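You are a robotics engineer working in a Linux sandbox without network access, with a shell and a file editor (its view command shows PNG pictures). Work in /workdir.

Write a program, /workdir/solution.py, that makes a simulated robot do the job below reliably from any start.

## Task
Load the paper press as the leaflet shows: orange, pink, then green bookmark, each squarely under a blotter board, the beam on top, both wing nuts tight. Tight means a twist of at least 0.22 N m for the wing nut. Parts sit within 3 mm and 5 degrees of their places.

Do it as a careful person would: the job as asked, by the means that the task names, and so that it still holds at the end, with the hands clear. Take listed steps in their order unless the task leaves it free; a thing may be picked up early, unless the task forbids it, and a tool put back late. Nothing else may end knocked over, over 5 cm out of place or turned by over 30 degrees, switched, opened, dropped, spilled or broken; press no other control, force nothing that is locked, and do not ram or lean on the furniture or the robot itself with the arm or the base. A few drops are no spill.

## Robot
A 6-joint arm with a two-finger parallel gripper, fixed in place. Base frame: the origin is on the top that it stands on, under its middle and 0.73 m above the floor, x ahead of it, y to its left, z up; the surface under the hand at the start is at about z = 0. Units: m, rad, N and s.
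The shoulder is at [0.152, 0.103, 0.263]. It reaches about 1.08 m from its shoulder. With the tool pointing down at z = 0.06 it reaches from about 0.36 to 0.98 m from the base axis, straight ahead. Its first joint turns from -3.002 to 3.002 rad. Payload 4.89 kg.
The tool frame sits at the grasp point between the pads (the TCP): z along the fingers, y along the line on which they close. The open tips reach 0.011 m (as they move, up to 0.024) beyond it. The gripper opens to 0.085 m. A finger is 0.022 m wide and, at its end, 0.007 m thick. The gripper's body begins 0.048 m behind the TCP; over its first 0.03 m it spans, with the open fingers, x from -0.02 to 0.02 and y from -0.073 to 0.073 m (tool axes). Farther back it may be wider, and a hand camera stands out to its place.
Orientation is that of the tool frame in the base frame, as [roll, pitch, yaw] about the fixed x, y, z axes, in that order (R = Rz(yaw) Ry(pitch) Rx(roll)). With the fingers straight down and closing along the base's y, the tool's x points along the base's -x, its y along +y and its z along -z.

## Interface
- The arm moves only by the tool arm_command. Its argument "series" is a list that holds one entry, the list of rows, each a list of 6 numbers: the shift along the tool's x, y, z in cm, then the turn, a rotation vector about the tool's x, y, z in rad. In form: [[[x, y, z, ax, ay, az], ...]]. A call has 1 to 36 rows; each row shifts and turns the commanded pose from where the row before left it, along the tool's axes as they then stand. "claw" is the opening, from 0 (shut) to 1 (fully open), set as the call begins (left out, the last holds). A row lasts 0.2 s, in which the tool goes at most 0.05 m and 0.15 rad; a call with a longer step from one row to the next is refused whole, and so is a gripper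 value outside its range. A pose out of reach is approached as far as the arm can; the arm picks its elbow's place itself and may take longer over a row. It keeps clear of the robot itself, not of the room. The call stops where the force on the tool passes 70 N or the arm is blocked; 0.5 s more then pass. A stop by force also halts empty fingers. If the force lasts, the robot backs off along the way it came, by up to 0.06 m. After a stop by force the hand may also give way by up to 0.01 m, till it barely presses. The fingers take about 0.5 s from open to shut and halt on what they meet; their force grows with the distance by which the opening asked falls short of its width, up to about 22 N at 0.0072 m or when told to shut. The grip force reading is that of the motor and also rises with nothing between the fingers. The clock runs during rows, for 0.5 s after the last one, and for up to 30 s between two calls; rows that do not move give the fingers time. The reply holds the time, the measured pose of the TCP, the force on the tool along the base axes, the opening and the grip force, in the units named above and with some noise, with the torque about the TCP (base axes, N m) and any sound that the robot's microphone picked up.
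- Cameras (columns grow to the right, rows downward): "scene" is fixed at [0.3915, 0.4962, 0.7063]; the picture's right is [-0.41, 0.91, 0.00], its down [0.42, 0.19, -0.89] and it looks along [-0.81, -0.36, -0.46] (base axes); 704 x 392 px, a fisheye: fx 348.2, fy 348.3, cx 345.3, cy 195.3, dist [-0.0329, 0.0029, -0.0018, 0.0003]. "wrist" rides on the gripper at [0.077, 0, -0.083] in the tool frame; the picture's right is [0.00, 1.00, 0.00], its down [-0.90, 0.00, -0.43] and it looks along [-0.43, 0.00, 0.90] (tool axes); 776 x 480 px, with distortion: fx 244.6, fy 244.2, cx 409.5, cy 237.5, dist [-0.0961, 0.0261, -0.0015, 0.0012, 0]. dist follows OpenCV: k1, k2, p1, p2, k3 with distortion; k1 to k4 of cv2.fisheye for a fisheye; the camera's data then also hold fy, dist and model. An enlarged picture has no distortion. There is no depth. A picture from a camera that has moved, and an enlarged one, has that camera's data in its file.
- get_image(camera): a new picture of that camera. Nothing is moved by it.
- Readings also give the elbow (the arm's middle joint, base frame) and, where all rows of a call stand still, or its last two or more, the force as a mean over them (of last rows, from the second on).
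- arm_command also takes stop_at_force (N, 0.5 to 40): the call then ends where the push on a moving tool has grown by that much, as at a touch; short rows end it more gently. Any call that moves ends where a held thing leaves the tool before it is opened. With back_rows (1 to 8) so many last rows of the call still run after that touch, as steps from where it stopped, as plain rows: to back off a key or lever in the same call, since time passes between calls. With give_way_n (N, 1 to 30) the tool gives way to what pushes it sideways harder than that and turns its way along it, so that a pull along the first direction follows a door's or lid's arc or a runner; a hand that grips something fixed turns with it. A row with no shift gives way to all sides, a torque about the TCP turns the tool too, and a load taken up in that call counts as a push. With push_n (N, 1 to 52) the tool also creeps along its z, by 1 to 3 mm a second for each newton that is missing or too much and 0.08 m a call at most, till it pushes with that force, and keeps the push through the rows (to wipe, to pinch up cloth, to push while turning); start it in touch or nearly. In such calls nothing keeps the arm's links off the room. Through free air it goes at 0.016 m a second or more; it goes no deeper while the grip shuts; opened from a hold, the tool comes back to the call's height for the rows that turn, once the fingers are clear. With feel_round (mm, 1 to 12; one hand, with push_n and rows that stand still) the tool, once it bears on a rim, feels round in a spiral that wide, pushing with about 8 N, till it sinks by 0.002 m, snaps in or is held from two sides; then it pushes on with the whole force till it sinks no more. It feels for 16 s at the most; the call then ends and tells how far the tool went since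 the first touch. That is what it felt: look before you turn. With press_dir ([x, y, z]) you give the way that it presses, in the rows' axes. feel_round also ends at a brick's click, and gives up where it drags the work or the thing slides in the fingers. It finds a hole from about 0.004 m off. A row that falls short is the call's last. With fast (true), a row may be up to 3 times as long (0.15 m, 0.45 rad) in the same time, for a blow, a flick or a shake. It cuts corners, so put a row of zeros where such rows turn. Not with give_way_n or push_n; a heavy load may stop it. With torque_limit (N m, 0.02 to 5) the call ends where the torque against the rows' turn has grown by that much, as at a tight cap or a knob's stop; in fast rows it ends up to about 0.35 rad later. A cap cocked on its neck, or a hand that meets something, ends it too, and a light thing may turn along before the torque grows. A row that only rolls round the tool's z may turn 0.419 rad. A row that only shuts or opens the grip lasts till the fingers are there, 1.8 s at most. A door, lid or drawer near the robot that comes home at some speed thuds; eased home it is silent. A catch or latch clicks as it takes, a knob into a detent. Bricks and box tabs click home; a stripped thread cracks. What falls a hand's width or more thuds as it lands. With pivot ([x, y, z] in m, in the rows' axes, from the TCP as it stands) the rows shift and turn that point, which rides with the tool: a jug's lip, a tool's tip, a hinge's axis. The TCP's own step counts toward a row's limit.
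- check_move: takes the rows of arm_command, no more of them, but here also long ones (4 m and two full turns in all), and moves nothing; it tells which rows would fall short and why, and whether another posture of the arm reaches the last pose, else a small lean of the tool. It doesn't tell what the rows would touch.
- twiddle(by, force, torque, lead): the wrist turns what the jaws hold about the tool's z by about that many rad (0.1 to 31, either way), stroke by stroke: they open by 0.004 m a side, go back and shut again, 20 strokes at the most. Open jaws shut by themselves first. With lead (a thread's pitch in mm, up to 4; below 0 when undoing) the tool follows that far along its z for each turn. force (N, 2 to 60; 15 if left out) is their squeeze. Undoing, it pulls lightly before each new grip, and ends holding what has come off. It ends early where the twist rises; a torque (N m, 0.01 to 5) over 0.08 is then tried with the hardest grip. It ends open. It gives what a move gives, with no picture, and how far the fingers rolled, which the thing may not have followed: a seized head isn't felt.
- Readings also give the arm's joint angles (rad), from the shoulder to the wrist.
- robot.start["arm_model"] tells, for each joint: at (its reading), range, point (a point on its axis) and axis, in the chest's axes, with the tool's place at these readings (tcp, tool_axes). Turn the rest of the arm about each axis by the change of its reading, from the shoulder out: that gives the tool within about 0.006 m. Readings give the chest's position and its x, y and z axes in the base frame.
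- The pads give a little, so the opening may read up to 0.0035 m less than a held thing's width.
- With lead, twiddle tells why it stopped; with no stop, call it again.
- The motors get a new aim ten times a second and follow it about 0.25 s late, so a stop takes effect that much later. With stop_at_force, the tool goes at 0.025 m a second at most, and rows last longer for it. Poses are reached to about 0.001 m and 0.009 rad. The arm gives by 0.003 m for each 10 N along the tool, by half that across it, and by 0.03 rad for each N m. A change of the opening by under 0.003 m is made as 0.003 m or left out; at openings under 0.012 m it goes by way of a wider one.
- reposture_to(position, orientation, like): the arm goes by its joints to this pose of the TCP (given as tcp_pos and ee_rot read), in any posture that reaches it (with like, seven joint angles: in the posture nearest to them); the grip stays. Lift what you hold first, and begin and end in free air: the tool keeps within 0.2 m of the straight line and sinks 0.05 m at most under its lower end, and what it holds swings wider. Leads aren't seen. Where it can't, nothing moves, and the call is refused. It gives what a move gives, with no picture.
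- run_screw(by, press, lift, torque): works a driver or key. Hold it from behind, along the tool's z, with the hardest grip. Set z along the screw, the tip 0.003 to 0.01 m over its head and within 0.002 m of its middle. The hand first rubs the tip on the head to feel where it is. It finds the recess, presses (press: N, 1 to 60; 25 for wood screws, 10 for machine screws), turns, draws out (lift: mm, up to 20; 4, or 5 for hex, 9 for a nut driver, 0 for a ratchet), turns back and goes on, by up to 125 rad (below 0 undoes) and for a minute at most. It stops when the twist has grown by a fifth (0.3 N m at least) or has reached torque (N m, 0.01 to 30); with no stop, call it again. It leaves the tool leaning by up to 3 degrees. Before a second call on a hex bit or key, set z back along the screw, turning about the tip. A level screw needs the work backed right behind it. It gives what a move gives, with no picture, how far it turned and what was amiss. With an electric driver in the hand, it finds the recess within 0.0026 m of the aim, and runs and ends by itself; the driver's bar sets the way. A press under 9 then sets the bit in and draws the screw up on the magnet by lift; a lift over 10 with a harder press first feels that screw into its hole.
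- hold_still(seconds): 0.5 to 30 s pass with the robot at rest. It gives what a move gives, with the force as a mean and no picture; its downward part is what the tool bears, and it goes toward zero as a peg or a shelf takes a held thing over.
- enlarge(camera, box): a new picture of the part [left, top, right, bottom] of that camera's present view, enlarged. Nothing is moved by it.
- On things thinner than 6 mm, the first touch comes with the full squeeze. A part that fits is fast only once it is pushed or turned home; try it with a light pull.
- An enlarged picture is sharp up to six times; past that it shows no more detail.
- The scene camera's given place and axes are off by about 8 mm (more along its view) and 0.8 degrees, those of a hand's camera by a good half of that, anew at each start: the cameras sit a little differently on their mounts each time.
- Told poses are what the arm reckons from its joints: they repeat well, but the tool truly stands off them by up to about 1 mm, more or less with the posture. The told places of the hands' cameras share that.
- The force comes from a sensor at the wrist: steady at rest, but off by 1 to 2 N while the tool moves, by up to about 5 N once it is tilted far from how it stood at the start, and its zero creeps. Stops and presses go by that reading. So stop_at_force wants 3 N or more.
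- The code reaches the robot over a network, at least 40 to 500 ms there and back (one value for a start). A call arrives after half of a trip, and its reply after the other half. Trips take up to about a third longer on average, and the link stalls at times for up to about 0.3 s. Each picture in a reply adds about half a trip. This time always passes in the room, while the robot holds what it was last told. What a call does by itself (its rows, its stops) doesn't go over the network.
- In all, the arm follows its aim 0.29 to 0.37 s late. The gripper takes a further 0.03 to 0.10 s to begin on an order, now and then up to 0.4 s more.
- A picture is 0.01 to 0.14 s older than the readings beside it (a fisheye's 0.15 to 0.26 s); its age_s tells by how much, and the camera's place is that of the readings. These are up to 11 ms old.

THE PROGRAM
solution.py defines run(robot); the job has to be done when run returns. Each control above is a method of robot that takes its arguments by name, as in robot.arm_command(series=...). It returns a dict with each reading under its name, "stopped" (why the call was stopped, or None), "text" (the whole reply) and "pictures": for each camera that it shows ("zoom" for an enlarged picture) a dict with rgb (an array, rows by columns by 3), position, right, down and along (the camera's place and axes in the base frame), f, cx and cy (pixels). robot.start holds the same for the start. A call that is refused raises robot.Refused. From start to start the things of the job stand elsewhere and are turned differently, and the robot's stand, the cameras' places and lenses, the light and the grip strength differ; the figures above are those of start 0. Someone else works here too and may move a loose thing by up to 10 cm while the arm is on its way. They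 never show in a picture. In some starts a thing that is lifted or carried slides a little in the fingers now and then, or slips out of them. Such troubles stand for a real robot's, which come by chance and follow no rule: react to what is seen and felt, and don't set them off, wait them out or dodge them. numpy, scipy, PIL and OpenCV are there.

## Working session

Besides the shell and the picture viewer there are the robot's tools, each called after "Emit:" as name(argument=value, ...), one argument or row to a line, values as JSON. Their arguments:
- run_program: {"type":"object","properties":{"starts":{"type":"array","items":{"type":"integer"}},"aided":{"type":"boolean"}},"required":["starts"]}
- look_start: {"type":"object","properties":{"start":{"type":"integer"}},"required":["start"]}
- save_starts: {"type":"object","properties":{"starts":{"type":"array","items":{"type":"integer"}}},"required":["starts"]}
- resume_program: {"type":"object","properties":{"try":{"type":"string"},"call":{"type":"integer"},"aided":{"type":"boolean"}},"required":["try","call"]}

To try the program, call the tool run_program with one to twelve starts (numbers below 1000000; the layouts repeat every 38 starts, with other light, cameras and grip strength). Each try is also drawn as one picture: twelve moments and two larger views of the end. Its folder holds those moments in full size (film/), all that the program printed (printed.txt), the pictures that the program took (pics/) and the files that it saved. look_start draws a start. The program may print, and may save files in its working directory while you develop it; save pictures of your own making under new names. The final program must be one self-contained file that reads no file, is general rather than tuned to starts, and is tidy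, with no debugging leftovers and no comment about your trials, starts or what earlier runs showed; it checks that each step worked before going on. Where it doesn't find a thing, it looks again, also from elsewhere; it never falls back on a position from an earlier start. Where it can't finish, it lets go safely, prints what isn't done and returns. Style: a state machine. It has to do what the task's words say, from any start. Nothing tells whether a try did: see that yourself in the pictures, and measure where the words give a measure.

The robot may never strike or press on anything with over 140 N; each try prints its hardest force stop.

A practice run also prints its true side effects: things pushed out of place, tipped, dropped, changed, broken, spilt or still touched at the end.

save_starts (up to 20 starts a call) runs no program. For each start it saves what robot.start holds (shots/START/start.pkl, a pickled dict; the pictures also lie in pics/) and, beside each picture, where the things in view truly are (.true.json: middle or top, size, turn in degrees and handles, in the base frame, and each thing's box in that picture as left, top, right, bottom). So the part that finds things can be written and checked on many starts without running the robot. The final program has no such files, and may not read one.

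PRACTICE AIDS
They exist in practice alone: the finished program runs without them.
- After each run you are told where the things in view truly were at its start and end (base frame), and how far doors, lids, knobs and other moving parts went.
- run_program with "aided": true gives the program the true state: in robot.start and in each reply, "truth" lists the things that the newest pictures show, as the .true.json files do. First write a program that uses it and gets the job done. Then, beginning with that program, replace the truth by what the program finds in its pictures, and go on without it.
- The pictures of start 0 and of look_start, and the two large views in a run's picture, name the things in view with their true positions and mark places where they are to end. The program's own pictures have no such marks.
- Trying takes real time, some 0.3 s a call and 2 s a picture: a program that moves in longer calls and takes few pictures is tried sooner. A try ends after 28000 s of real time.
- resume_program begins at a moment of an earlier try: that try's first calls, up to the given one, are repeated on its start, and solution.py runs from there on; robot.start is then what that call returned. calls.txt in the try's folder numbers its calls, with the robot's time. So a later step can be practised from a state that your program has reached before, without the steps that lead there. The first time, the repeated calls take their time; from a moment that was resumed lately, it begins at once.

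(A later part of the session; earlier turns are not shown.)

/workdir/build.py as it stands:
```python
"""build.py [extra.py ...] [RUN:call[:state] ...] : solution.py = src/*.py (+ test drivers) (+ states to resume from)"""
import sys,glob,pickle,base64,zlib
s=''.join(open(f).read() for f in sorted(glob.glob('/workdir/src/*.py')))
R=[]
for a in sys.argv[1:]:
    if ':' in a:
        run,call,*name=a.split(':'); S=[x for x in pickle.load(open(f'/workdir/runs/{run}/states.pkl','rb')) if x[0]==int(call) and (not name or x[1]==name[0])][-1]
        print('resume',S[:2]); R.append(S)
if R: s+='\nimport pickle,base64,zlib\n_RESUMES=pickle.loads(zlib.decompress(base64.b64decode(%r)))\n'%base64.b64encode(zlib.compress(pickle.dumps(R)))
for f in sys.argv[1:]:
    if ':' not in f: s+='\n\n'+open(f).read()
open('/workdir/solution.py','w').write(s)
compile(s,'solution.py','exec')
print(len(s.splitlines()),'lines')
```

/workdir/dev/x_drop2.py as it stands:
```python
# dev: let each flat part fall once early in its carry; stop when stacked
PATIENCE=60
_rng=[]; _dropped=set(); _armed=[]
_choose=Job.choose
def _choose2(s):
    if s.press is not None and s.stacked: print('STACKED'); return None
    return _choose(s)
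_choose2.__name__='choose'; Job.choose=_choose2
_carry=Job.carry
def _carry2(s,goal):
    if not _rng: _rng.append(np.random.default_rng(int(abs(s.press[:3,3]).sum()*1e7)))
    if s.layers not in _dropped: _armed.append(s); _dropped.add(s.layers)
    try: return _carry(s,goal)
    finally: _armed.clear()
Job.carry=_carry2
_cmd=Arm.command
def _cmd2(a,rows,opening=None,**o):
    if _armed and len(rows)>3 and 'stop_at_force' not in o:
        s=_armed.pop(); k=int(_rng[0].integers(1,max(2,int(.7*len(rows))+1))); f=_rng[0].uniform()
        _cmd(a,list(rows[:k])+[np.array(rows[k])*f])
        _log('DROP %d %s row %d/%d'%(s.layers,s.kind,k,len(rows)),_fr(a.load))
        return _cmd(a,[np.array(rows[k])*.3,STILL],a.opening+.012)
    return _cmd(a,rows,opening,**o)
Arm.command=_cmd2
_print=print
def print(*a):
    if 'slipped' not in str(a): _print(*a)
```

```bash
cd /workdir && head -n -3 dev/x_drop2.py > /tmp/x && mv /tmp/x dev/x_drop2.py && tail -3 dev/x_drop2.py && python build.py dev/trace.py dev/x_drop2.py
```

```text
        return _cmd(a,[np.array(rows[k])*.3,STILL],a.opening+.012)
    return _cmd(a,rows,opening,**o)
Arm.command=_cmd2
2166 lines
```

Emit:
run_program(
  starts=[304,307,310,313,316,319,322,325,328,331,334,337],
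  aided=true,
)

```text
start 304: the program ran to its end; ended at 736 s after 501 calls; force stops 0; side effects: none; picture: runs/068_start304/film.png
truly, at the start (base frame, m): press base middle [0.252, -0.547, 0.046], turned -87.0 degrees; orange bookmark middle [0.302, -0.27, 0.017], turned -78.0 degrees; blotter board middle [0.208, -0.827, 0.02], turned -88.0 degrees; pink bookmark middle [0.383, -0.253, 0.017], turned -78.0 degrees; blotter board middle [0.29, -0.824, 0.02], turned -88.0 degrees; green bookmark middle [0.222, -0.288, 0.017], turned -78.0 degrees; blotter board middle [0.372, -0.821, 0.02], turned -88.0 degrees; press beam middle [0.416, -0.512, 0.017], turned -85.0 degrees; wing nut middle [0.352, -0.667, 0.009], turned -85.0 degrees; wing nut middle [0.09, -0.628, 0.009], turned -162.0 degrees
truly, at the end (base frame, m): press base middle [0.252, -0.547, 0.046], turned -87.0 degrees; blotter board middle [0.252, -0.546, 0.056], turned -88.0 degrees; press beam middle [0.252, -0.547, 0.069], turned -87.0 degrees; wing nut middle [0.089, -0.452, 0.011], turned -178.0 degrees; wing nut middle [0.06, -0.526, 0.011], turned 163.0 degrees; beam rest middle [0.387, -0.514, 0.008], turned -85.0 degrees; blotter rest middle [0.29, -0.824, 0.008], turned -88.0 degrees; press leaflet middle [0.57, -0.558, 0.133], turned -91.0 degrees; bookmark rest middle [0.302, -0.27, 0.008], turned -78.0 degrees
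Setback: the fingers did not get a wing nut
Setback: the held part slipped out of the fingers
Setback: the held part slipped out of the fingers
Setback: the held part slipped out of the fingers
Setback: the held part slipped out of the fingers
Setback: the held part slipped out of the fingers
Setback: the held part slipped out of the fingers
Setback: the held part slipped out of the fingers
STACKED

start 307: the program ran to its end; ended at 844 s after 513 calls; force stops 0; side effects: none; picture: runs/068_start307/film.png
truly, at the start (base frame, m): press base middle [0.246, -0.53, 0.046], turned -87.0 degrees; orange bookmark middle [0.296, -0.27, 0.017], turned -77.0 degrees; blotter board middle [0.227, -0.846, 0.02], turned -79.0 degrees; pink bookmark middle [0.376, -0.251, 0.017], turned -77.0 degrees; blotter board middle [0.308, -0.831, 0.02], turned -79.0 degrees; green bookmark middle [0.216, -0.289, 0.017], turned -77.0 degrees; blotter board middle [0.388, -0.816, 0.02], turned -79.0 degrees; press beam middle [0.415, -0.53, 0.017], turned -90.0 degrees; wing nut middle [0.351, -0.439, 0.017], turned 69.0 degrees; wing nut middle [0.131, -0.556, 0.009], turned 4.0 degrees
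truly, at the end (base frame, m): press base middle [0.246, -0.53, 0.046], turned -87.0 degrees; blotter board middle [0.246, -0.53, 0.036], turned -87.0 degrees; blotter board middle [0.246, -0.53, 0.046], turned -87.0 degrees; blotter board middle [0.246, -0.531, 0.056], turned -87.0 degrees; press beam middle [0.246, -0.531, 0.069], turned -87.0 degrees; wing nut middle [0.022, -0.609, 0.011], turned -94.0 degrees; wing nut middle [0.058, -0.375, 0.011], turned -161.0 degrees; beam rest middle [0.385, -0.53, 0.008], turned -90.0 degrees; press leaflet middle [0.565, -0.509, 0.133], turned -91.0 degrees; bookmark rest middle [0.292, -0.271, 0.008], turned -77.0 degrees; blotter rest middle [0.308, -0.831, 0.008], turned -79.0 degrees
Setback: the held part slipped out of the fingers
Setback: the held part slipped out of the fingers
Setback: the held part slipped out of the fingers
Setback: the held part slipped out of the fingers
Setback: the held part slipped out of the fingers
Setback: the held part slipped out of the fingers
Setback: the held part slipped out of the fingers
Setback: the held part slipped out of the fingers
Setback: the held part slipped out of the fingers
Setback: the held part slipped out of the fingers
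Setback: the held part slipped out of the fingers
Setback: the held part slipped out of the fingers
STACKED

start 310: the program ran to its end; ended at 1615 s after 816 calls; force stops 0; side effects: none; picture: runs/068_start310/film.png
truly, at the start (base frame, m): press base middle [0.245, -0.48, 0.046], turned -90.0 degrees; orange bookmark middle [0.319, -0.24, 0.017], turned -98.0 degrees; blotter board middle [0.241, -0.762, 0.02], turned -92.0 degrees; pink bookmark middle [0.4, -0.251, 0.017], turned -98.0 degrees; blotter board middle [0.323, -0.765, 0.02], turned -92.0 degrees; green bookmark middle [0.238, -0.228, 0.017], turned -98.0 degrees; blotter board middle [0.405, -0.768, 0.02], turned -92.0 degrees; press beam middle [0.415, -0.48, 0.017], turned -90.0 degrees; wing nut middle [0.119, -0.385, 0.009], turned 102.0 degrees; wing nut middle [0.34, -0.585, 0.017], turned 150.0 degrees; blotter rest middle [0.323, -0.765, 0.008], turned -92.0 degrees; beam rest middle [0.385, -0.48, 0.008], turned -90.0 degrees
truly, at the end (base frame, m): press base middle [0.245, -0.48, 0.046], turned -90.0 degrees; blotter board middle [0.246, -0.479, 0.036], turned -90.0 degrees; blotter board middle [0.245, -0.48, 0.046], turned -90.0 degrees; green bookmark middle [0.135, -0.256, 0.001], turned -96.0 degrees; blotter board middle [0.405, -0.768, 0.02], turned -92.0 degrees; press beam middle [0.415, -0.48, 0.017], turned -90.0 degrees; wing nut middle [0.06, -0.524, 0.011], turned 180.0 degrees; wing nut middle [0.06, -0.603, 0.011], turned 179.0 degrees; beam rest middle [0.385, -0.48, 0.008], turned -90.0 degrees; bookmark rest middle [0.322, -0.239, 0.008], turned -98.0 degrees; blotter rest middle [0.323, -0.765, 0.008], turned -92.0 degrees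; press leaflet middle [0.571, -0.458, 0.133], turned -92.0 degrees
Setback: the held part slipped out of the fingers
Setback: the held part slipped out of the fingers
Setback: the held part slipped out of the fingers
Setback: the fingers came down on something at the pink bookmark
Setback: the held part slipped out of the fingers
Setback: the held part slipped out of the fingers
Setback: the green bookmark is out of reach
Setback: a pose was not reached
Setback: the green bookmark was not found
Setback: the green bookmark was not found
Setback: the green bookmark was not found
Setback: the green bookmark was not found
Setback: the green bookmark was not found
Setback: the green bookmark was not found
Setback: the green bookmark was not found
Setback: the green bookmark was not found
Setback: the green bookmark was not found
Setback: the green bookmark was not found
Not done: lay the green bookmark, lay the blotter board, lay the beam, put a wing nut on its stud, put a wing nut on its stud, tighten the wing nuts

start 313: the program ran to its end; ended at 1017 s after 579 calls; force stops 0; side effects: none; picture: runs/068_start313/film.png
truly, at the start (base frame, m): press base middle [0.245, -0.53, 0.046], turned -90.0 degrees; orange bookmark middle [0.289, -0.285, 0.017], turned -87.0 degrees; blotter board middle [0.237, -0.793, 0.02], turned -96.0 degrees; pink bookmark middle [0.371, -0.28, 0.017], turned -87.0 degrees; blotter board middle [0.319, -0.802, 0.02], turned -96.0 degrees; green bookmark middle [0.207, -0.289, 0.017], turned -87.0 degrees; blotter board middle [0.4, -0.811, 0.02], turned -96.0 degrees; press beam middle [0.417, -0.509, 0.017], turned -87.0 degrees; wing nut middle [0.137, -0.475, 0.009], turned -80.0 degrees; wing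 nut middle [0.324, -0.525, 0.009], turned 121.0 degrees; bookmark rest middle [0.289, -0.285, 0.008], turned -87.0 degrees; beam rest middle [0.387, -0.51, 0.008], turned -87.0 degrees; press leaflet middle [0.565, -0.519, 0.133], turned -91.0 degrees
truly, at the end (base frame, m): press base middle [0.245, -0.53, 0.046], turned -90.0 degrees; blotter board middle [0.245, -0.53, 0.036], turned -90.0 degrees; blotter board middle [0.245, -0.531, 0.046], turned -90.0 degrees; green bookmark middle [0.139, -0.512, 0.001], turned -90.0 degrees; blotter board middle [0.4, -0.811, 0.02], turned -96.0 degrees; press beam middle [0.419, -0.509, 0.017], turned -87.0 degrees; wing nut middle [0.059, -0.528, 0.011], turned -163.0 degrees; wing nut middle [0.061, -0.606, 0.011], turned 161.0 degrees; beam rest middle [0.39, -0.511, 0.008], turned -87.0 degrees; bookmark rest middle [0.284, -0.286, 0.008], turned -87.0 degrees; blotter rest middle [0.319, -0.802, 0.008], turned -96.0 degrees; press leaflet middle [0.565, -0.519, 0.133], turned -91.0 degrees
Setback: the fingers did not get a wing nut
Setback: the held part slipped out of the fingers
Setback: the fingers came down on something at the orange bookmark
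Setback: the held part slipped out of the fingers
Setback: the held part slipped out of the fingers
Setback: the fingers did not get the pink bookmark
Setback: the fingers did not get the pink bookmark
Setback: the held part slipped out of the fingers
Setback: the held part slipped out of the fingers
Not done: lay the green bookmark, lay the blotter board, lay the beam, put a wing nut on its stud, put a wing nut on its stud, tighten the wing nuts

start 316: the program ran to its end; ended at 1055 s after 572 calls; force stops 0; side effects: none; picture: runs/068_start316/film.png
truly, at the start (base frame, m): press base middle [0.245, -0.43, 0.046], turned -90.0 degrees; orange bookmark middle [0.29, -0.186, 0.017], turned -86.0 degrees; blotter board middle [0.245, -0.715, 0.02], turned -89.0 degrees; pink bookmark middle [0.372, -0.181, 0.017], turned -86.0 degrees; blotter board middle [0.327, -0.714, 0.02], turned -89.0 degrees; green bookmark middle [0.208, -0.191, 0.017], turned -86.0 degrees; blotter board middle [0.409, -0.713, 0.02], turned -89.0 degrees; press beam middle [0.415, -0.43, 0.017], turned -90.0 degrees; wing nut middle [0.113, -0.503, 0.009], turned 173.0 degrees; wing nut middle [0.337, -0.57, 0.011], turned -174.0 degrees; beam rest middle [0.385, -0.43, 0.008], turned -90.0 degrees; press leaflet middle [0.565, -0.413, 0.133], turned -90.0 degrees; bookmark rest middle [0.29, -0.186, 0.008], turned -86.0 degrees; blotter rest middle [0.327, -0.714, 0.008], turned -89.0 degrees
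truly, at the end (base frame, m): press base middle [0.245, -0.43, 0.046], turned -90.0 degrees; orange bookmark middle [0.161, -0.264, 0.01], turned -79.0 degrees; blotter board middle [0.245, -0.715, 0.02], turned -89.0 degrees; pink bookmark middle [0.372, -0.181, 0.017], turned -86.0 degrees; blotter board middle [0.327, -0.714, 0.02], turned -89.0 degrees; green bookmark middle [0.208, -0.191, 0.017], turned -86.0 degrees; blotter board middle [0.409, -0.713, 0.02], turned -89.0 degrees; press beam middle [0.415, -0.43, 0.017], turned -90.0 degrees; wing nut middle [0.06, -0.521, 0.011], turned 180.0 degrees; wing nut middle [0.337, -0.57, 0.011], turned -174.0 degrees; beam rest middle [0.385, -0.43, 0.008], turned -90.0 degrees; press leaflet middle [0.565, -0.413, 0.133], turned -90.0 degrees; bookmark rest middle [0.29, -0.186, 0.008], turned -86.0 degrees; blotter rest middle [0.327, -0.714, 0.008], turned -89.0 degrees
Setback: a wing nut was not found
Setback: the held part slipped out of the fingers
Setback: the orange bookmark was not found
Setback: the orange bookmark was not found
Setback: the orange bookmark was not found
Setback: the orange bookmark was not found
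Setback: the orange bookmark was not found
Setback: the orange bookmark was not found
Setback: the orange bookmark was not found
Setback: the orange bookmark was not found
Setback: the orange bookmark was not found
Setback: the orange bookmark was not found
Setback: the orange bookmark was not found
Setback: the orange bookmark was not found
Setback: the orange bookmark was not found
Setback: the orange bookmark was not found
Not done: lay the orange bookmark, lay the blotter board, lay the pink bookmark, lay the blotter board, lay the green bookmark, lay the blotter board, lay the beam, put a wing nut on its stud, put a wing nut on its stud, tighten the wing nuts

start 319: the program ran to its end; ended at 1599 s after 808 calls; force stops 0; side effects: none; picture: runs/068_start319/film.png
truly, at the start (base frame, m): press base middle [0.245, -0.53, 0.046], turned -90.0 degrees; orange bookmark middle [0.301, -0.274, 0.017], turned -92.0 degrees; blotter board middle [0.234, -0.808, 0.02], turned -88.0 degrees; pink bookmark middle [0.383, -0.278, 0.017], turned -92.0 degrees; blotter board middle [0.316, -0.805, 0.02], turned -88.0 degrees; green bookmark middle [0.22, -0.271, 0.017], turned -92.0 degrees; blotter board middle [0.397, -0.802, 0.02], turned -88.0 degrees; press beam middle [0.419, -0.53, 0.017], turned -95.0 degrees; wing nut middle [0.337, -0.544, 0.017], turned -89.0 degrees; wing nut middle [0.127, -0.7, 0.009], turned 166.0 degrees
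truly, at the end (base frame, m): press base middle [0.247, -0.531, 0.046], turned -89.0 degrees; blotter board middle [0.247, -0.531, 0.036], turned -89.0 degrees; blotter board middle [0.247, -0.532, 0.046], turned -89.0 degrees; green bookmark middle [0.144, -0.271, 0.017], turned -96.0 degrees; blotter board middle [0.397, -0.802, 0.02], turned -88.0 degrees; press beam middle [0.419, -0.53, 0.017], turned -95.0 degrees; wing nut middle [0.06, -0.604, 0.011], turned -179.0 degrees; wing nut middle [0.06, -0.523, 0.011], turned 180.0 degrees; beam rest middle [0.389, -0.528, 0.008], turned -95.0 degrees; press leaflet middle [0.566, -0.525, 0.133], turned -90.0 degrees; blotter rest middle [0.316, -0.805, 0.008], turned -88.0 degrees; bookmark rest middle [0.232, -0.279, 0.008], turned -94.0 degrees
Setback: the held part slipped out of the fingers
Setback: the held part slipped out of the fingers
Setback: the held part slipped out of the fingers
Setback: the fingers did not get the pink bookmark
Setback: the fingers came down on something at the pink bookmark
Setback: the fingers came down on something at the pink bookmark
Setback: the fingers came down on something at the pink bookmark
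Setback: the held part slipped out of the fingers
Setback: the fingers came down on something at the pink bookmark
Setback: the pink bookmark does not lie in its place
Setback: the held part slipped out of the fingers
Setback: the green bookmark was not found
Setback: the green bookmark was not found
Setback: the green bookmark was not found
Setback: the green bookmark was not found
Setback: the green bookmark was not found
Setback: the green bookmark was not found
Setback: the green bookmark was not found
Setback: the green bookmark was not found
Setback: the green bookmark was not found
Setback: the green bookmark was not found
Setback: the green bookmark was not found
Setback: the green bookmark was not found
Setback: the green bookmark was not found
Setback: the green bookmark was not found
Setback: the green bookmark was not found
Not done: lay the green bookmark, lay the blotter board, lay the beam, put a wing nut on its stud, put a wing nut on its stud, tighten the wing nuts

start 322: the program ran to its end; ended at 613 s after 339 calls; force stops 0; side effects: none; picture: runs/068_start322/film.png
truly, at the start (base frame, m): press base middle [0.245, -0.53, 0.046], turned -90.0 degrees; orange bookmark middle [0.315, -0.285, 0.017], turned -90.0 degrees; blotter board middle [0.229, -0.819, 0.02], turned -88.0 degrees; pink bookmark middle [0.397, -0.285, 0.017], turned -90.0 degrees; blotter board middle [0.311, -0.817, 0.02], turned -88.0 degrees; green bookmark middle [0.233, -0.285, 0.017], turned -90.0 degrees; blotter board middle [0.393, -0.814, 0.02], turned -88.0 degrees; press beam middle [0.417, -0.52, 0.017], turned -88.0 degrees; wing nut middle [0.319, -0.608, 0.009], turned -130.0 degrees; wing nut middle [0.145, -0.359, 0.009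], turned -20.0 degrees
truly, at the end (base frame, m): press base middle [0.245, -0.53, 0.046], turned -90.0 degrees; orange bookmark middle [0.139, -0.506, 0.001], turned -89.0 degrees; blotter board middle [0.229, -0.819, 0.02], turned -88.0 degrees; pink bookmark middle [0.397, -0.285, 0.017], turned -90.0 degrees; blotter board middle [0.311, -0.817, 0.02], turned -88.0 degrees; green bookmark middle [0.233, -0.285, 0.017], turned -90.0 degrees; blotter board middle [0.393, -0.814, 0.02], turned -88.0 degrees; press beam middle [0.417, -0.52, 0.017], turned -88.0 degrees; wing nut middle [0.06, -0.606, 0.011], turned 160.0 degrees; wing nut middle [0.061, -0.524, 0.011], turned -179.0 degrees; beam rest middle [0.387, -0.521, 0.008], turned -88.0 degrees; bookmark rest middle [0.315, -0.285, 0.008], turned -90.0 degrees; blotter rest middle [0.311, -0.817, 0.008], turned -88.0 degrees; press leaflet middle [0.564, -0.52, 0.133], turned -89.0 degrees
Setback: the held part slipped out of the fingers
Not done: lay the orange bookmark, lay the blotter board, lay the pink bookmark, lay the blotter board, lay the green bookmark, lay the blotter board, lay the beam, put a wing nut on its stud, put a wing nut on its stud, tighten the wing nuts

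start 325: the program ran to its end; ended at 723 s after 500 calls; force stops 0; side effects: none; picture: runs/068_start325/film.png
truly, at the start (base frame, m): press base middle [0.245, -0.53, 0.046], turned -90.0 degrees; orange bookmark middle [0.32, -0.281, 0.017], turned -99.0 degrees; blotter board middle [0.204, -0.816, 0.02], turned -83.0 degrees; pink bookmark middle [0.401, -0.293, 0.017], turned -99.0 degrees; blotter board middle [0.285, -0.806, 0.02], turned -83.0 degrees; green bookmark middle [0.239, -0.268, 0.017], turned -99.0 degrees; blotter board middle [0.367, -0.796, 0.02], turned -83.0 degrees; press beam middle [0.417, -0.532, 0.017], turned -95.0 degrees; wing nut middle [0.326, -0.473, 0.009], turned 153.0 degrees; wing nut middle [0.092, -0.585, 0.009], turned -79.0 degrees; bookmark rest middle [0.32, -0.281, 0.008], turned -99.0 degrees; beam rest middle [0.387, -0.53, 0.008], turned -95.0 degrees
truly, at the end (base frame, m): press base middle [0.245, -0.53, 0.046], turned -90.0 degrees; blotter board middle [0.246, -0.531, 0.036], turned -90.0 degrees; blotter board middle [0.245, -0.531, 0.046], turned -90.0 degrees; blotter board middle [0.245, -0.53, 0.056], turned -90.0 degrees; press beam middle [0.245, -0.53, 0.069], turned -90.0 degrees; wing nut middle [0.018, -0.614, 0.011], turned 122.0 degrees; wing nut middle [0.089, -0.456, 0.011], turned 179.0 degrees; beam rest middle [0.392, -0.534, 0.008], turned -96.0 degrees; blotter rest middle [0.285, -0.806, 0.008], turned -83.0 degrees; bookmark rest middle [0.32, -0.281, 0.008], turned -99.0 degrees; press leaflet middle [0.567, -0.517, 0.133], turned -90.0 degrees
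Setback: the held part slipped out of the fingers
Setback: the held part slipped out of the fingers
Setback: the held part slipped out of the fingers
Setback: the held part slipped out of the fingers
Setback: the held part slipped out of the fingers
Setback: the held part slipped out of the fingers
Setback: the held part slipped out of the fingers
Setback: the held part slipped out of the fingers
STACKED

start 328: the program ran to its end; ended at 963 s after 488 calls; force stops 0; side effects: none; picture: runs/068_start328/film.png
truly, at the start (base frame, m): press base middle [0.254, -0.546, 0.046], turned -87.0 degrees; orange bookmark middle [0.299, -0.278, 0.017], turned -86.0 degrees; blotter board middle [0.233, -0.805, 0.02], turned -90.0 degrees; pink bookmark middle [0.381, -0.272, 0.017], turned -86.0 degrees; blotter board middle [0.315, -0.805, 0.02], turned -90.0 degrees; green bookmark middle [0.217, -0.284, 0.017], turned -86.0 degrees; blotter board middle [0.397, -0.806, 0.02], turned -90.0 degrees; press beam middle [0.415, -0.53, 0.017], turned -90.0 degrees; wing nut middle [0.356, -0.648, 0.017], turned -97.0 degrees; wing nut middle [0.149, -0.434, 0.009], turned 1.0 degrees; bookmark rest middle [0.299, -0.278, 0.008], turned -86.0 degrees; beam rest middle [0.385, -0.53, 0.008], turned -90.0 degrees; press leaflet middle [0.566, -0.556, 0.133], turned -90.0 degrees
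truly, at the end (base frame, m): press base middle [0.254, -0.546, 0.046], turned -87.0 degrees; blotter board middle [0.255, -0.547, 0.036], turned -87.0 degrees; blotter board middle [0.254, -0.547, 0.046], turned -87.0 degrees; blotter board middle [0.255, -0.546, 0.056], turned -87.0 degrees; press beam middle [0.255, -0.547, 0.069], turned -87.0 degrees; wing nut middle [0.059, -0.611, 0.011], turned -106.0 degrees; wing nut middle [0.057, -0.527, 0.011], turned 176.0 degrees; beam rest middle [0.385, -0.53, 0.008], turned -90.0 degrees; blotter rest middle [0.315, -0.805, 0.008], turned -90.0 degrees; press leaflet middle [0.566, -0.556, 0.133], turned -90.0 degrees; bookmark rest middle [0.299, -0.278, 0.008], turned -86.0 degrees
Setback: the held part slipped out of the fingers
Setback: the held part slipped out of the fingers
Setback: the held part slipped out of the fingers
Setback: the held part slipped out of the fingers
Setback: the held part slipped out of the fingers
Setback: the held part slipped out of the fingers
Setback: the held part slipped out of the fingers
Setback: the held part slipped out of the fingers
STACKED

start 331: the program ran to its end; ended at 718 s after 482 calls; force stops 0; side effects: none; picture: runs/068_start331/film.png
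truly, at the start (base frame, m): press base middle [0.249, -0.551, 0.046], turned -97.0 degrees; orange bookmark middle [0.317, -0.288, 0.017], turned -89.0 degrees; blotter board middle [0.21, -0.835, 0.02], turned -82.0 degrees; pink bookmark middle [0.399, -0.287, 0.017], turned -89.0 degrees; blotter board middle [0.291, -0.824, 0.02], turned -82.0 degrees; green bookmark middle [0.235, -0.289, 0.017], turned -89.0 degrees; blotter board middle [0.372, -0.813, 0.02], turned -82.0 degrees; press beam middle [0.415, -0.53, 0.017], turned -90.0 degrees; wing nut middle [0.349, -0.409, 0.017], turned -153.0 degrees; wing nut middle [0.355, -0.624, 0.017], turned -21.0 degrees; bookmark rest middle [0.317, -0.288, 0.008], turned -89.0 degrees; beam rest middle [0.385, -0.53, 0.008], turned -90.0 degrees; press leaflet middle [0.566, -0.538, 0.133], turned -93.0 degrees
truly, at the end (base frame, m): press base middle [0.249, -0.551, 0.046], turned -97.0 degrees; blotter board middle [0.249, -0.552, 0.036], turned -97.0 degrees; blotter board middle [0.249, -0.551, 0.046], turned -97.0 degrees; blotter board middle [0.25, -0.551, 0.056], turned -97.0 degrees; press beam middle [0.249, -0.552, 0.069], turned -97.0 degrees; wing nut middle [0.06, -0.524, 0.011], turned 179.0 degrees; wing nut middle [0.059, -0.613, 0.011], turned 122.0 degrees; beam rest middle [0.389, -0.532, 0.008], turned -88.0 degrees; blotter rest middle [0.291, -0.824, 0.008], turned -82.0 degrees; press leaflet middle [0.566, -0.538, 0.133], turned -93.0 degrees; bookmark rest middle [0.323, -0.288, 0.008], turned -89.0 degrees
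Setback: the held part slipped out of the fingers
Setback: the held part slipped out of the fingers
Setback: the fingers did not get the orange bookmark
Setback: the held part slipped out of the fingers
Setback: the held part slipped out of the fingers
Setback: the held part slipped out of the fingers
Setback: the held part slipped out of the fingers
Setback: the held part slipped out of the fingers
Setback: the held part slipped out of the fingers
STACKED

start 334: the program ran to its end; ended at 741 s after 490 calls; force stops 2, the hardest at 70 N; side effects: none; picture: runs/068_start334/film.png
truly, at the start (base frame, m): press base middle [0.245, -0.58, 0.046], turned -90.0 degrees; orange bookmark middle [0.306, -0.33, 0.017], turned -92.0 degrees; blotter board middle [0.206, -0.858, 0.02], turned -84.0 degrees; pink bookmark middle [0.388, -0.333, 0.017], turned -92.0 degrees; blotter board middle [0.288, -0.849, 0.02], turned -84.0 degrees; green bookmark middle [0.224, -0.326, 0.017], turned -92.0 degrees; blotter board middle [0.369, -0.84, 0.02], turned -84.0 degrees; press beam middle [0.415, -0.58, 0.017], turned -90.0 degrees; wing nut middle [0.135, -0.507, 0.009], turned 35.0 degrees; wing nut middle [0.346, -0.445, 0.009], turned -156.0 degrees; bookmark rest middle [0.306, -0.33, 0.008], turned -92.0 degrees; beam rest middle [0.385, -0.58, 0.008], turned -90.0 degrees; press leaflet middle [0.568, -0.583, 0.133], turned -92.0 degrees
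truly, at the end (base frame, m): press base middle [0.245, -0.58, 0.046], turned -90.0 degrees; blotter board middle [0.245, -0.58, 0.056], turned -90.0 degrees; blotter board middle [0.246, -0.58, 0.036], turned -90.0 degrees; blotter board middle [0.245, -0.58, 0.046], turned -90.0 degrees; press beam middle [0.245, -0.58, 0.069], turned -90.0 degrees; wing nut middle [0.089, -0.454, 0.011], turned 179.0 degrees; wing nut middle [0.061, -0.61, 0.011], turned -115.0 degrees; beam rest middle [0.385, -0.58, 0.008], turned -90.0 degrees; blotter rest middle [0.301, -0.855, 0.008], turned -86.0 degrees; bookmark rest middle [0.306, -0.33, 0.008], turned -92.0 degrees; press leaflet middle [0.568, -0.583, 0.133], turned -92.0 degrees
Setback: the held part slipped out of the fingers
Setback: the held part slipped out of the fingers
Setback: the held part slipped out of the fingers
Setback: the fingers came down on something at the blotter board
Setback: the held part slipped out of the fingers
Setback: the held part slipped out of the fingers
Setback: the fingers did not get the blotter board
Setback: the fingers did not get the blotter board
Setback: the fingers came down on something at the blotter board
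Setback: the held part slipped out of the fingers
Setback: the held part slipped out of the fingers
Setback: the held part slipped out of the fingers
STACKED

start 337: the program ran to its end; ended at 1006 s after 601 calls; force stops 0; side effects: none; picture: runs/068_start337/film.png
truly, at the start (base frame, m): press base middle [0.245, -0.53, 0.046], turned -90.0 degrees; orange bookmark middle [0.299, -0.275, 0.017], turned -90.0 degrees; blotter board middle [0.213, -0.833, 0.02], turned -82.0 degrees; pink bookmark middle [0.381, -0.274, 0.017], turned -90.0 degrees; blotter board middle [0.295, -0.822, 0.02], turned -82.0 degrees; green bookmark middle [0.217, -0.275, 0.017], turned -90.0 degrees; blotter board middle [0.376, -0.81, 0.02], turned -82.0 degrees; press beam middle [0.415, -0.53, 0.017], turned -90.0 degrees; wing nut middle [0.155, -0.439, 0.009], turned -146.0 degrees; wing nut middle [0.324, -0.411, 0.009], turned 91.0 degrees; bookmark rest middle [0.299, -0.275, 0.008], turned -90.0 degrees; press leaflet middle [0.566, -0.542, 0.133], turned -89.0 degrees; orange t-shirt middle [0.301, 0.053, 0.036], its own corners (two of the hem, then the upper outer ends) [[0.305, -0.026, 0.005], [0.297, 0.046, 0.005], [0.399, 0.102, 0.005], [0.224, -0.002, 0.005]], the middle of its top edge [0.324, 0.137, 0.009], 21% lying open; shirt basket middle [0.31, 0.05, 0.043], turned 0.0 degrees; beam rest middle [0.385, -0.53, 0.008], turned -90.0 degrees
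truly, at the end (base frame, m): press base middle [0.248, -0.532, 0.046], turned -89.0 degrees; blotter board middle [0.249, -0.532, 0.036], turned -88.0 degrees; blotter board middle [0.248, -0.532, 0.046], turned -88.0 degrees; green bookmark middle [0.143, -0.528, 0.001], turned -88.0 degrees; blotter board middle [0.376, -0.811, 0.02], turned -82.0 degrees; press beam middle [0.414, -0.53, 0.017], turned -91.0 degrees; wing nut middle [0.062, -0.602, 0.011], turned -180.0 degrees; wing nut middle [0.062, -0.525, 0.011], turned 162.0 degrees; beam rest middle [0.387, -0.531, 0.008], turned -91.0 degrees; bookmark rest middle [0.299, -0.274, 0.008], turned -90.0 degrees; blotter rest middle [0.295, -0.822, 0.008], turned -82.0 degrees; press leaflet middle [0.566, -0.542, 0.133], turned -89.0 degrees
Setback: the held part slipped out of the fingers
Setback: the orange bookmark is out of reach
Setback: the fingers came down on something at the orange bookmark
Setback: the orange bookmark does not lie in its place
Setback: the held part slipped out of the fingers
Setback: the held part slipped out of the fingers
Setback: the held part slipped out of the fingers
Setback: the held part slipped out of the fingers
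Not done: lay the green bookmark, lay the blotter board, lay the beam, put a wing nut on its stud, put a wing nut on its stud, tighten the wing nuts
```

```bash
cd /workdir; for r in 322 313 337; do echo "### $r"; n=$(grep -n "^DROP" runs/068_start$r/log.txt | tail -1 | cut -d: -f1); tail -n +$n runs/068_start$r/log.txt | grep -E "DROP|< inspect|^> shove|SETBACK|STATE (drag|topple|draw|carry)|unreach" | cut -c1-130 | head -16; done
```

```text
### 322
DROP 0 orange row 7/13 (140.4 -404.6 48.1|0.1 0.1 90.0)
  ! carry SETBACK the held part slipped out of the fingers
  ! carry_part SETBACK the held part slipped out of the fingers
  < inspect (140.1 -406.2 1.8|-0.5 -0.3 90.7)  (0.5s)
   unreachable (139.8 -396.6 18.1|-22.0 -23.1 -87.4) would fall short: row 6, 7, 8, 9, 10, 11, 12 (row 6: the arm would meet the r
   unreachable (140.1 -421.6 18.2|-22.0 -23.1 -87.4) would fall short: row 6, 7, 8, 9, 10, 11, 12 (row 6: the arm would meet the r
   unreachable (139.5 -371.6 18.0|-22.0 -23.1 -87.4) would fall short: row 7, 8, 9, 10, 11, 12 (row 7: the arm would meet the robo
   unreachable (139.8 -393.4 17.0|-30.9 -32.0 -85.5) would fall short: row 6, 7, 8, 9, 10, 11, 12 (row 6: the arm would meet the r
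   unreachable (139.2 -343.4 16.8|-30.9 -32.0 -85.5) would fall short: row 7, 8, 9, 10, 11, 12 (row 7: the arm would meet the robo
== STATE drag_part at call 126
> shove (140.1 -441.2 1.8|0.0 0.0 90.7) [ 140. -406.    2.] 0
  < inspect (141.1 -427.2 2.1|0.0 0.0 90.7)  (6.0s)
   unreachable (141.0 -417.7 18.4|-22.3 -22.6 -87.2) would fall short: row 7, 8, 9, 10, 11, 12 (row 7: the arm would meet the robo
   unreachable (140.6 -392.7 18.4|-22.3 -22.6 -87.2) would fall short: row 7, 8, 9, 10, 11, 12 (row 7: the arm would meet the robo
   unreachable (140.9 -414.4 17.3|-31.1 -31.5 -85.3) would fall short: row 7, 8, 9, 10, 11, 12 (row 7: the arm would meet the robo
   unreachable (140.3 -364.4 17.3|-31.1 -31.5 -85.3) would fall short: row 7, 8, 9, 10, 11, 12 (row 7: the arm would meet the robo
### 313
DROP 4 green row 5/10 (141.0 -444.3 67.2|-0.0 -0.3 90.0)
  ! carry SETBACK the held part slipped out of the fingers
  ! carry_part SETBACK the held part slipped out of the fingers
  < inspect (140.7 -445.0 2.0|1.2 0.6 90.0)  (0.5s)
   unreachable (141.0 -407.3 17.5|-31.9 -30.2 -85.6) would fall short: row 7, 8, 9, 10, 11, 12 (row 7: the arm would meet the robo
   unreachable (141.0 -385.6 18.7|-23.0 -21.3 -87.7) would fall short: row 7, 8, 9, 10, 11, 12 (row 7: the arm would meet the robo
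   unreachable (141.0 -382.3 17.6|-31.9 -30.2 -85.6) would fall short: row 7, 8, 9, 10, 11, 12 (row 7: the arm would meet the robo
== STATE drag_part at call 393
> shove (140.7 -480.0 2.0|0.0 0.0 90.0) [ 141. -445.    2.] 0
  < inspect (140.4 -468.6 2.0|0.8 0.5 90.0)  (0.5s)
   unreachable (140.6 -405.9 17.4|-31.8 -30.6 -85.7) would fall short: row 7, 8, 9, 10, 11, 12 (row 7: the arm would meet the robo
== STATE drag_part at call 404
> shove (140.4 -503.6 2.0|0.0 0.0 90.0) [ 140. -469.    2.] 0
  < inspect (140.3 -495.0 1.6|0.6 0.5 89.9)  (0.5s)
== STATE drag_part at call 415
> shove (140.3 -530.0 1.6|0.0 0.0 89.9) [ 140. -495.    2.] 0
### 337
DROP 4 green row 7/11 (140.4 -464.6 68.4|0.2 0.0 91.2)
  ! carry SETBACK the held part slipped out of the fingers
  ! carry_part SETBACK the held part slipped out of the fingers
  < inspect (140.9 -464.7 1.6|0.0 0.0 91.4)  (3.1s)
   unreachable (140.0 -430.2 17.9|-22.1 -22.7 -86.6) would fall short: row 7, 8, 9, 10, 11, 12 (row 7: the arm would meet the robo
   unreachable (140.0 -426.9 16.8|-30.9 -31.7 -84.7) would fall short: row 7, 8, 9, 10, 11, 12 (row 7: the arm would meet the robo
   unreachable (139.4 -405.2 17.9|-22.1 -22.7 -86.6) would fall short: row 7, 8, 9, 10, 11, 12 (row 7: the arm would meet the robo
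   unreachable (139.4 -401.9 16.8|-30.9 -31.7 -84.7) would fall short: row 7, 8, 9, 10, 11, 12 (row 7: the arm would meet the robo
== STATE drag_part at call 414
> shove (140.9 -499.7 1.6|0.0 0.0 91.4) [ 141. -465.    2.] 0
  < inspect (141.5 -489.6 1.8|0.2 0.0 91.3)  (0.3s)
   unreachable (140.2 -430.1 18.2|-22.2 -22.4 -86.6) would fall short: row 8, 9, 10, 11, 12 (row 8: the arm would meet the robot's
   unreachable (140.1 -426.8 17.2|-30.9 -31.5 -84.7) would fall short: row 7, 8, 9, 10, 11, 12 (row 7: the arm would meet the robo
== STATE drag_part at call 427
> shove (141.5 -524.6 1.8|0.0 0.0 91.3) [ 142. -490.    2.] 0
  < inspect (141.8 -518.2 1.5|0.1 -0.0 91.5)  (0.3s)
```

```bash
cd /workdir && ls src dev runs | head -150 && wc -l src/*.py
```

```text
dev:
at.py
base.py
c_col.py
cal.pkl
col.pkl
e1.py
e10.py
e11.py
e12.py
e13.py
e14.py
e15.py
e16.py
e17.py
e18.py
e19.py
e2.py
e20.py
e21.py
e22.py
e23.py
e24.py
e25.py
e3.py
e4.py
e5.py
e6.py
e7.py
e8.py
e9.py
held.pkl
held_data.py
lay_stops.py
lg.sh
lib.py
lookset.pkl
meas.py
meas2.py
meas3.py
mont.py
moved.py
moved2.py
moved3.py
nuts.py
nutset.pkl
nutset.py
replay.py
seat4.pkl
show.py
slips.py
src_v1
src_v2
src_v3
src_v4
src_v5
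src_v6
src_v7
st.py
sub.py
sum.py
t_a.py
t_b.py
t_c.py
t_cal.py
t_col.py
t_col2.py
t_col3.py
t_flat.py
t_floor.py
t_g2.py
t_grip.py
t_held.py
t_held2.py
t_lean.py
t_mc.py
t_nut.py
t_plan.py
t_press.py
t_press2.py
t_press3.py
t_press4.py
t_reg.py
t_reg2.py
t_seat.py
t_seat2.py
t_seat3.py
t_seat4.py
t_seat5.py
t_seat6.py
t_side.py
t_spots.py
t_tight.py
t_tilt.py
t_top.py
t_v.py
t_wedge.py
t_x.py
trace.py
x0.npy
x1.npy
x_cal.py
x_drag.py
x_dragfirst.py
x_drop.py
x_drop2.py
x_free.py
x_map.py
x_pinch.py
x_reach.py
x_reach2.py
x_reach3.py
x_set.py
x_static.py
x_stick.py
x_stop.py
x_stop2.py
x_sup.py
x_thread.py
x_wig.py

runs:
002_start1
004_start0
005_start0
006_start0
007_start10
007_start2
007_start28
008_start12
008_start13
008_start14
008_start19
008_start22
008_start23
008_start25
008_start3
008_start31
008_start32
008_start37
008_start6
009_start11
010_start11
011_start11
012_start11
012_start12
012_start14
012_start19
012_start2
012_start23
    17 src/00_head.py
   183 src/10_geom.py
   467 src/20_vision.py
   162 src/30_nuts.py
   226 src/40_arm.py
   132 src/50_plan.py
   854 src/60_job.py
  2041 total
```

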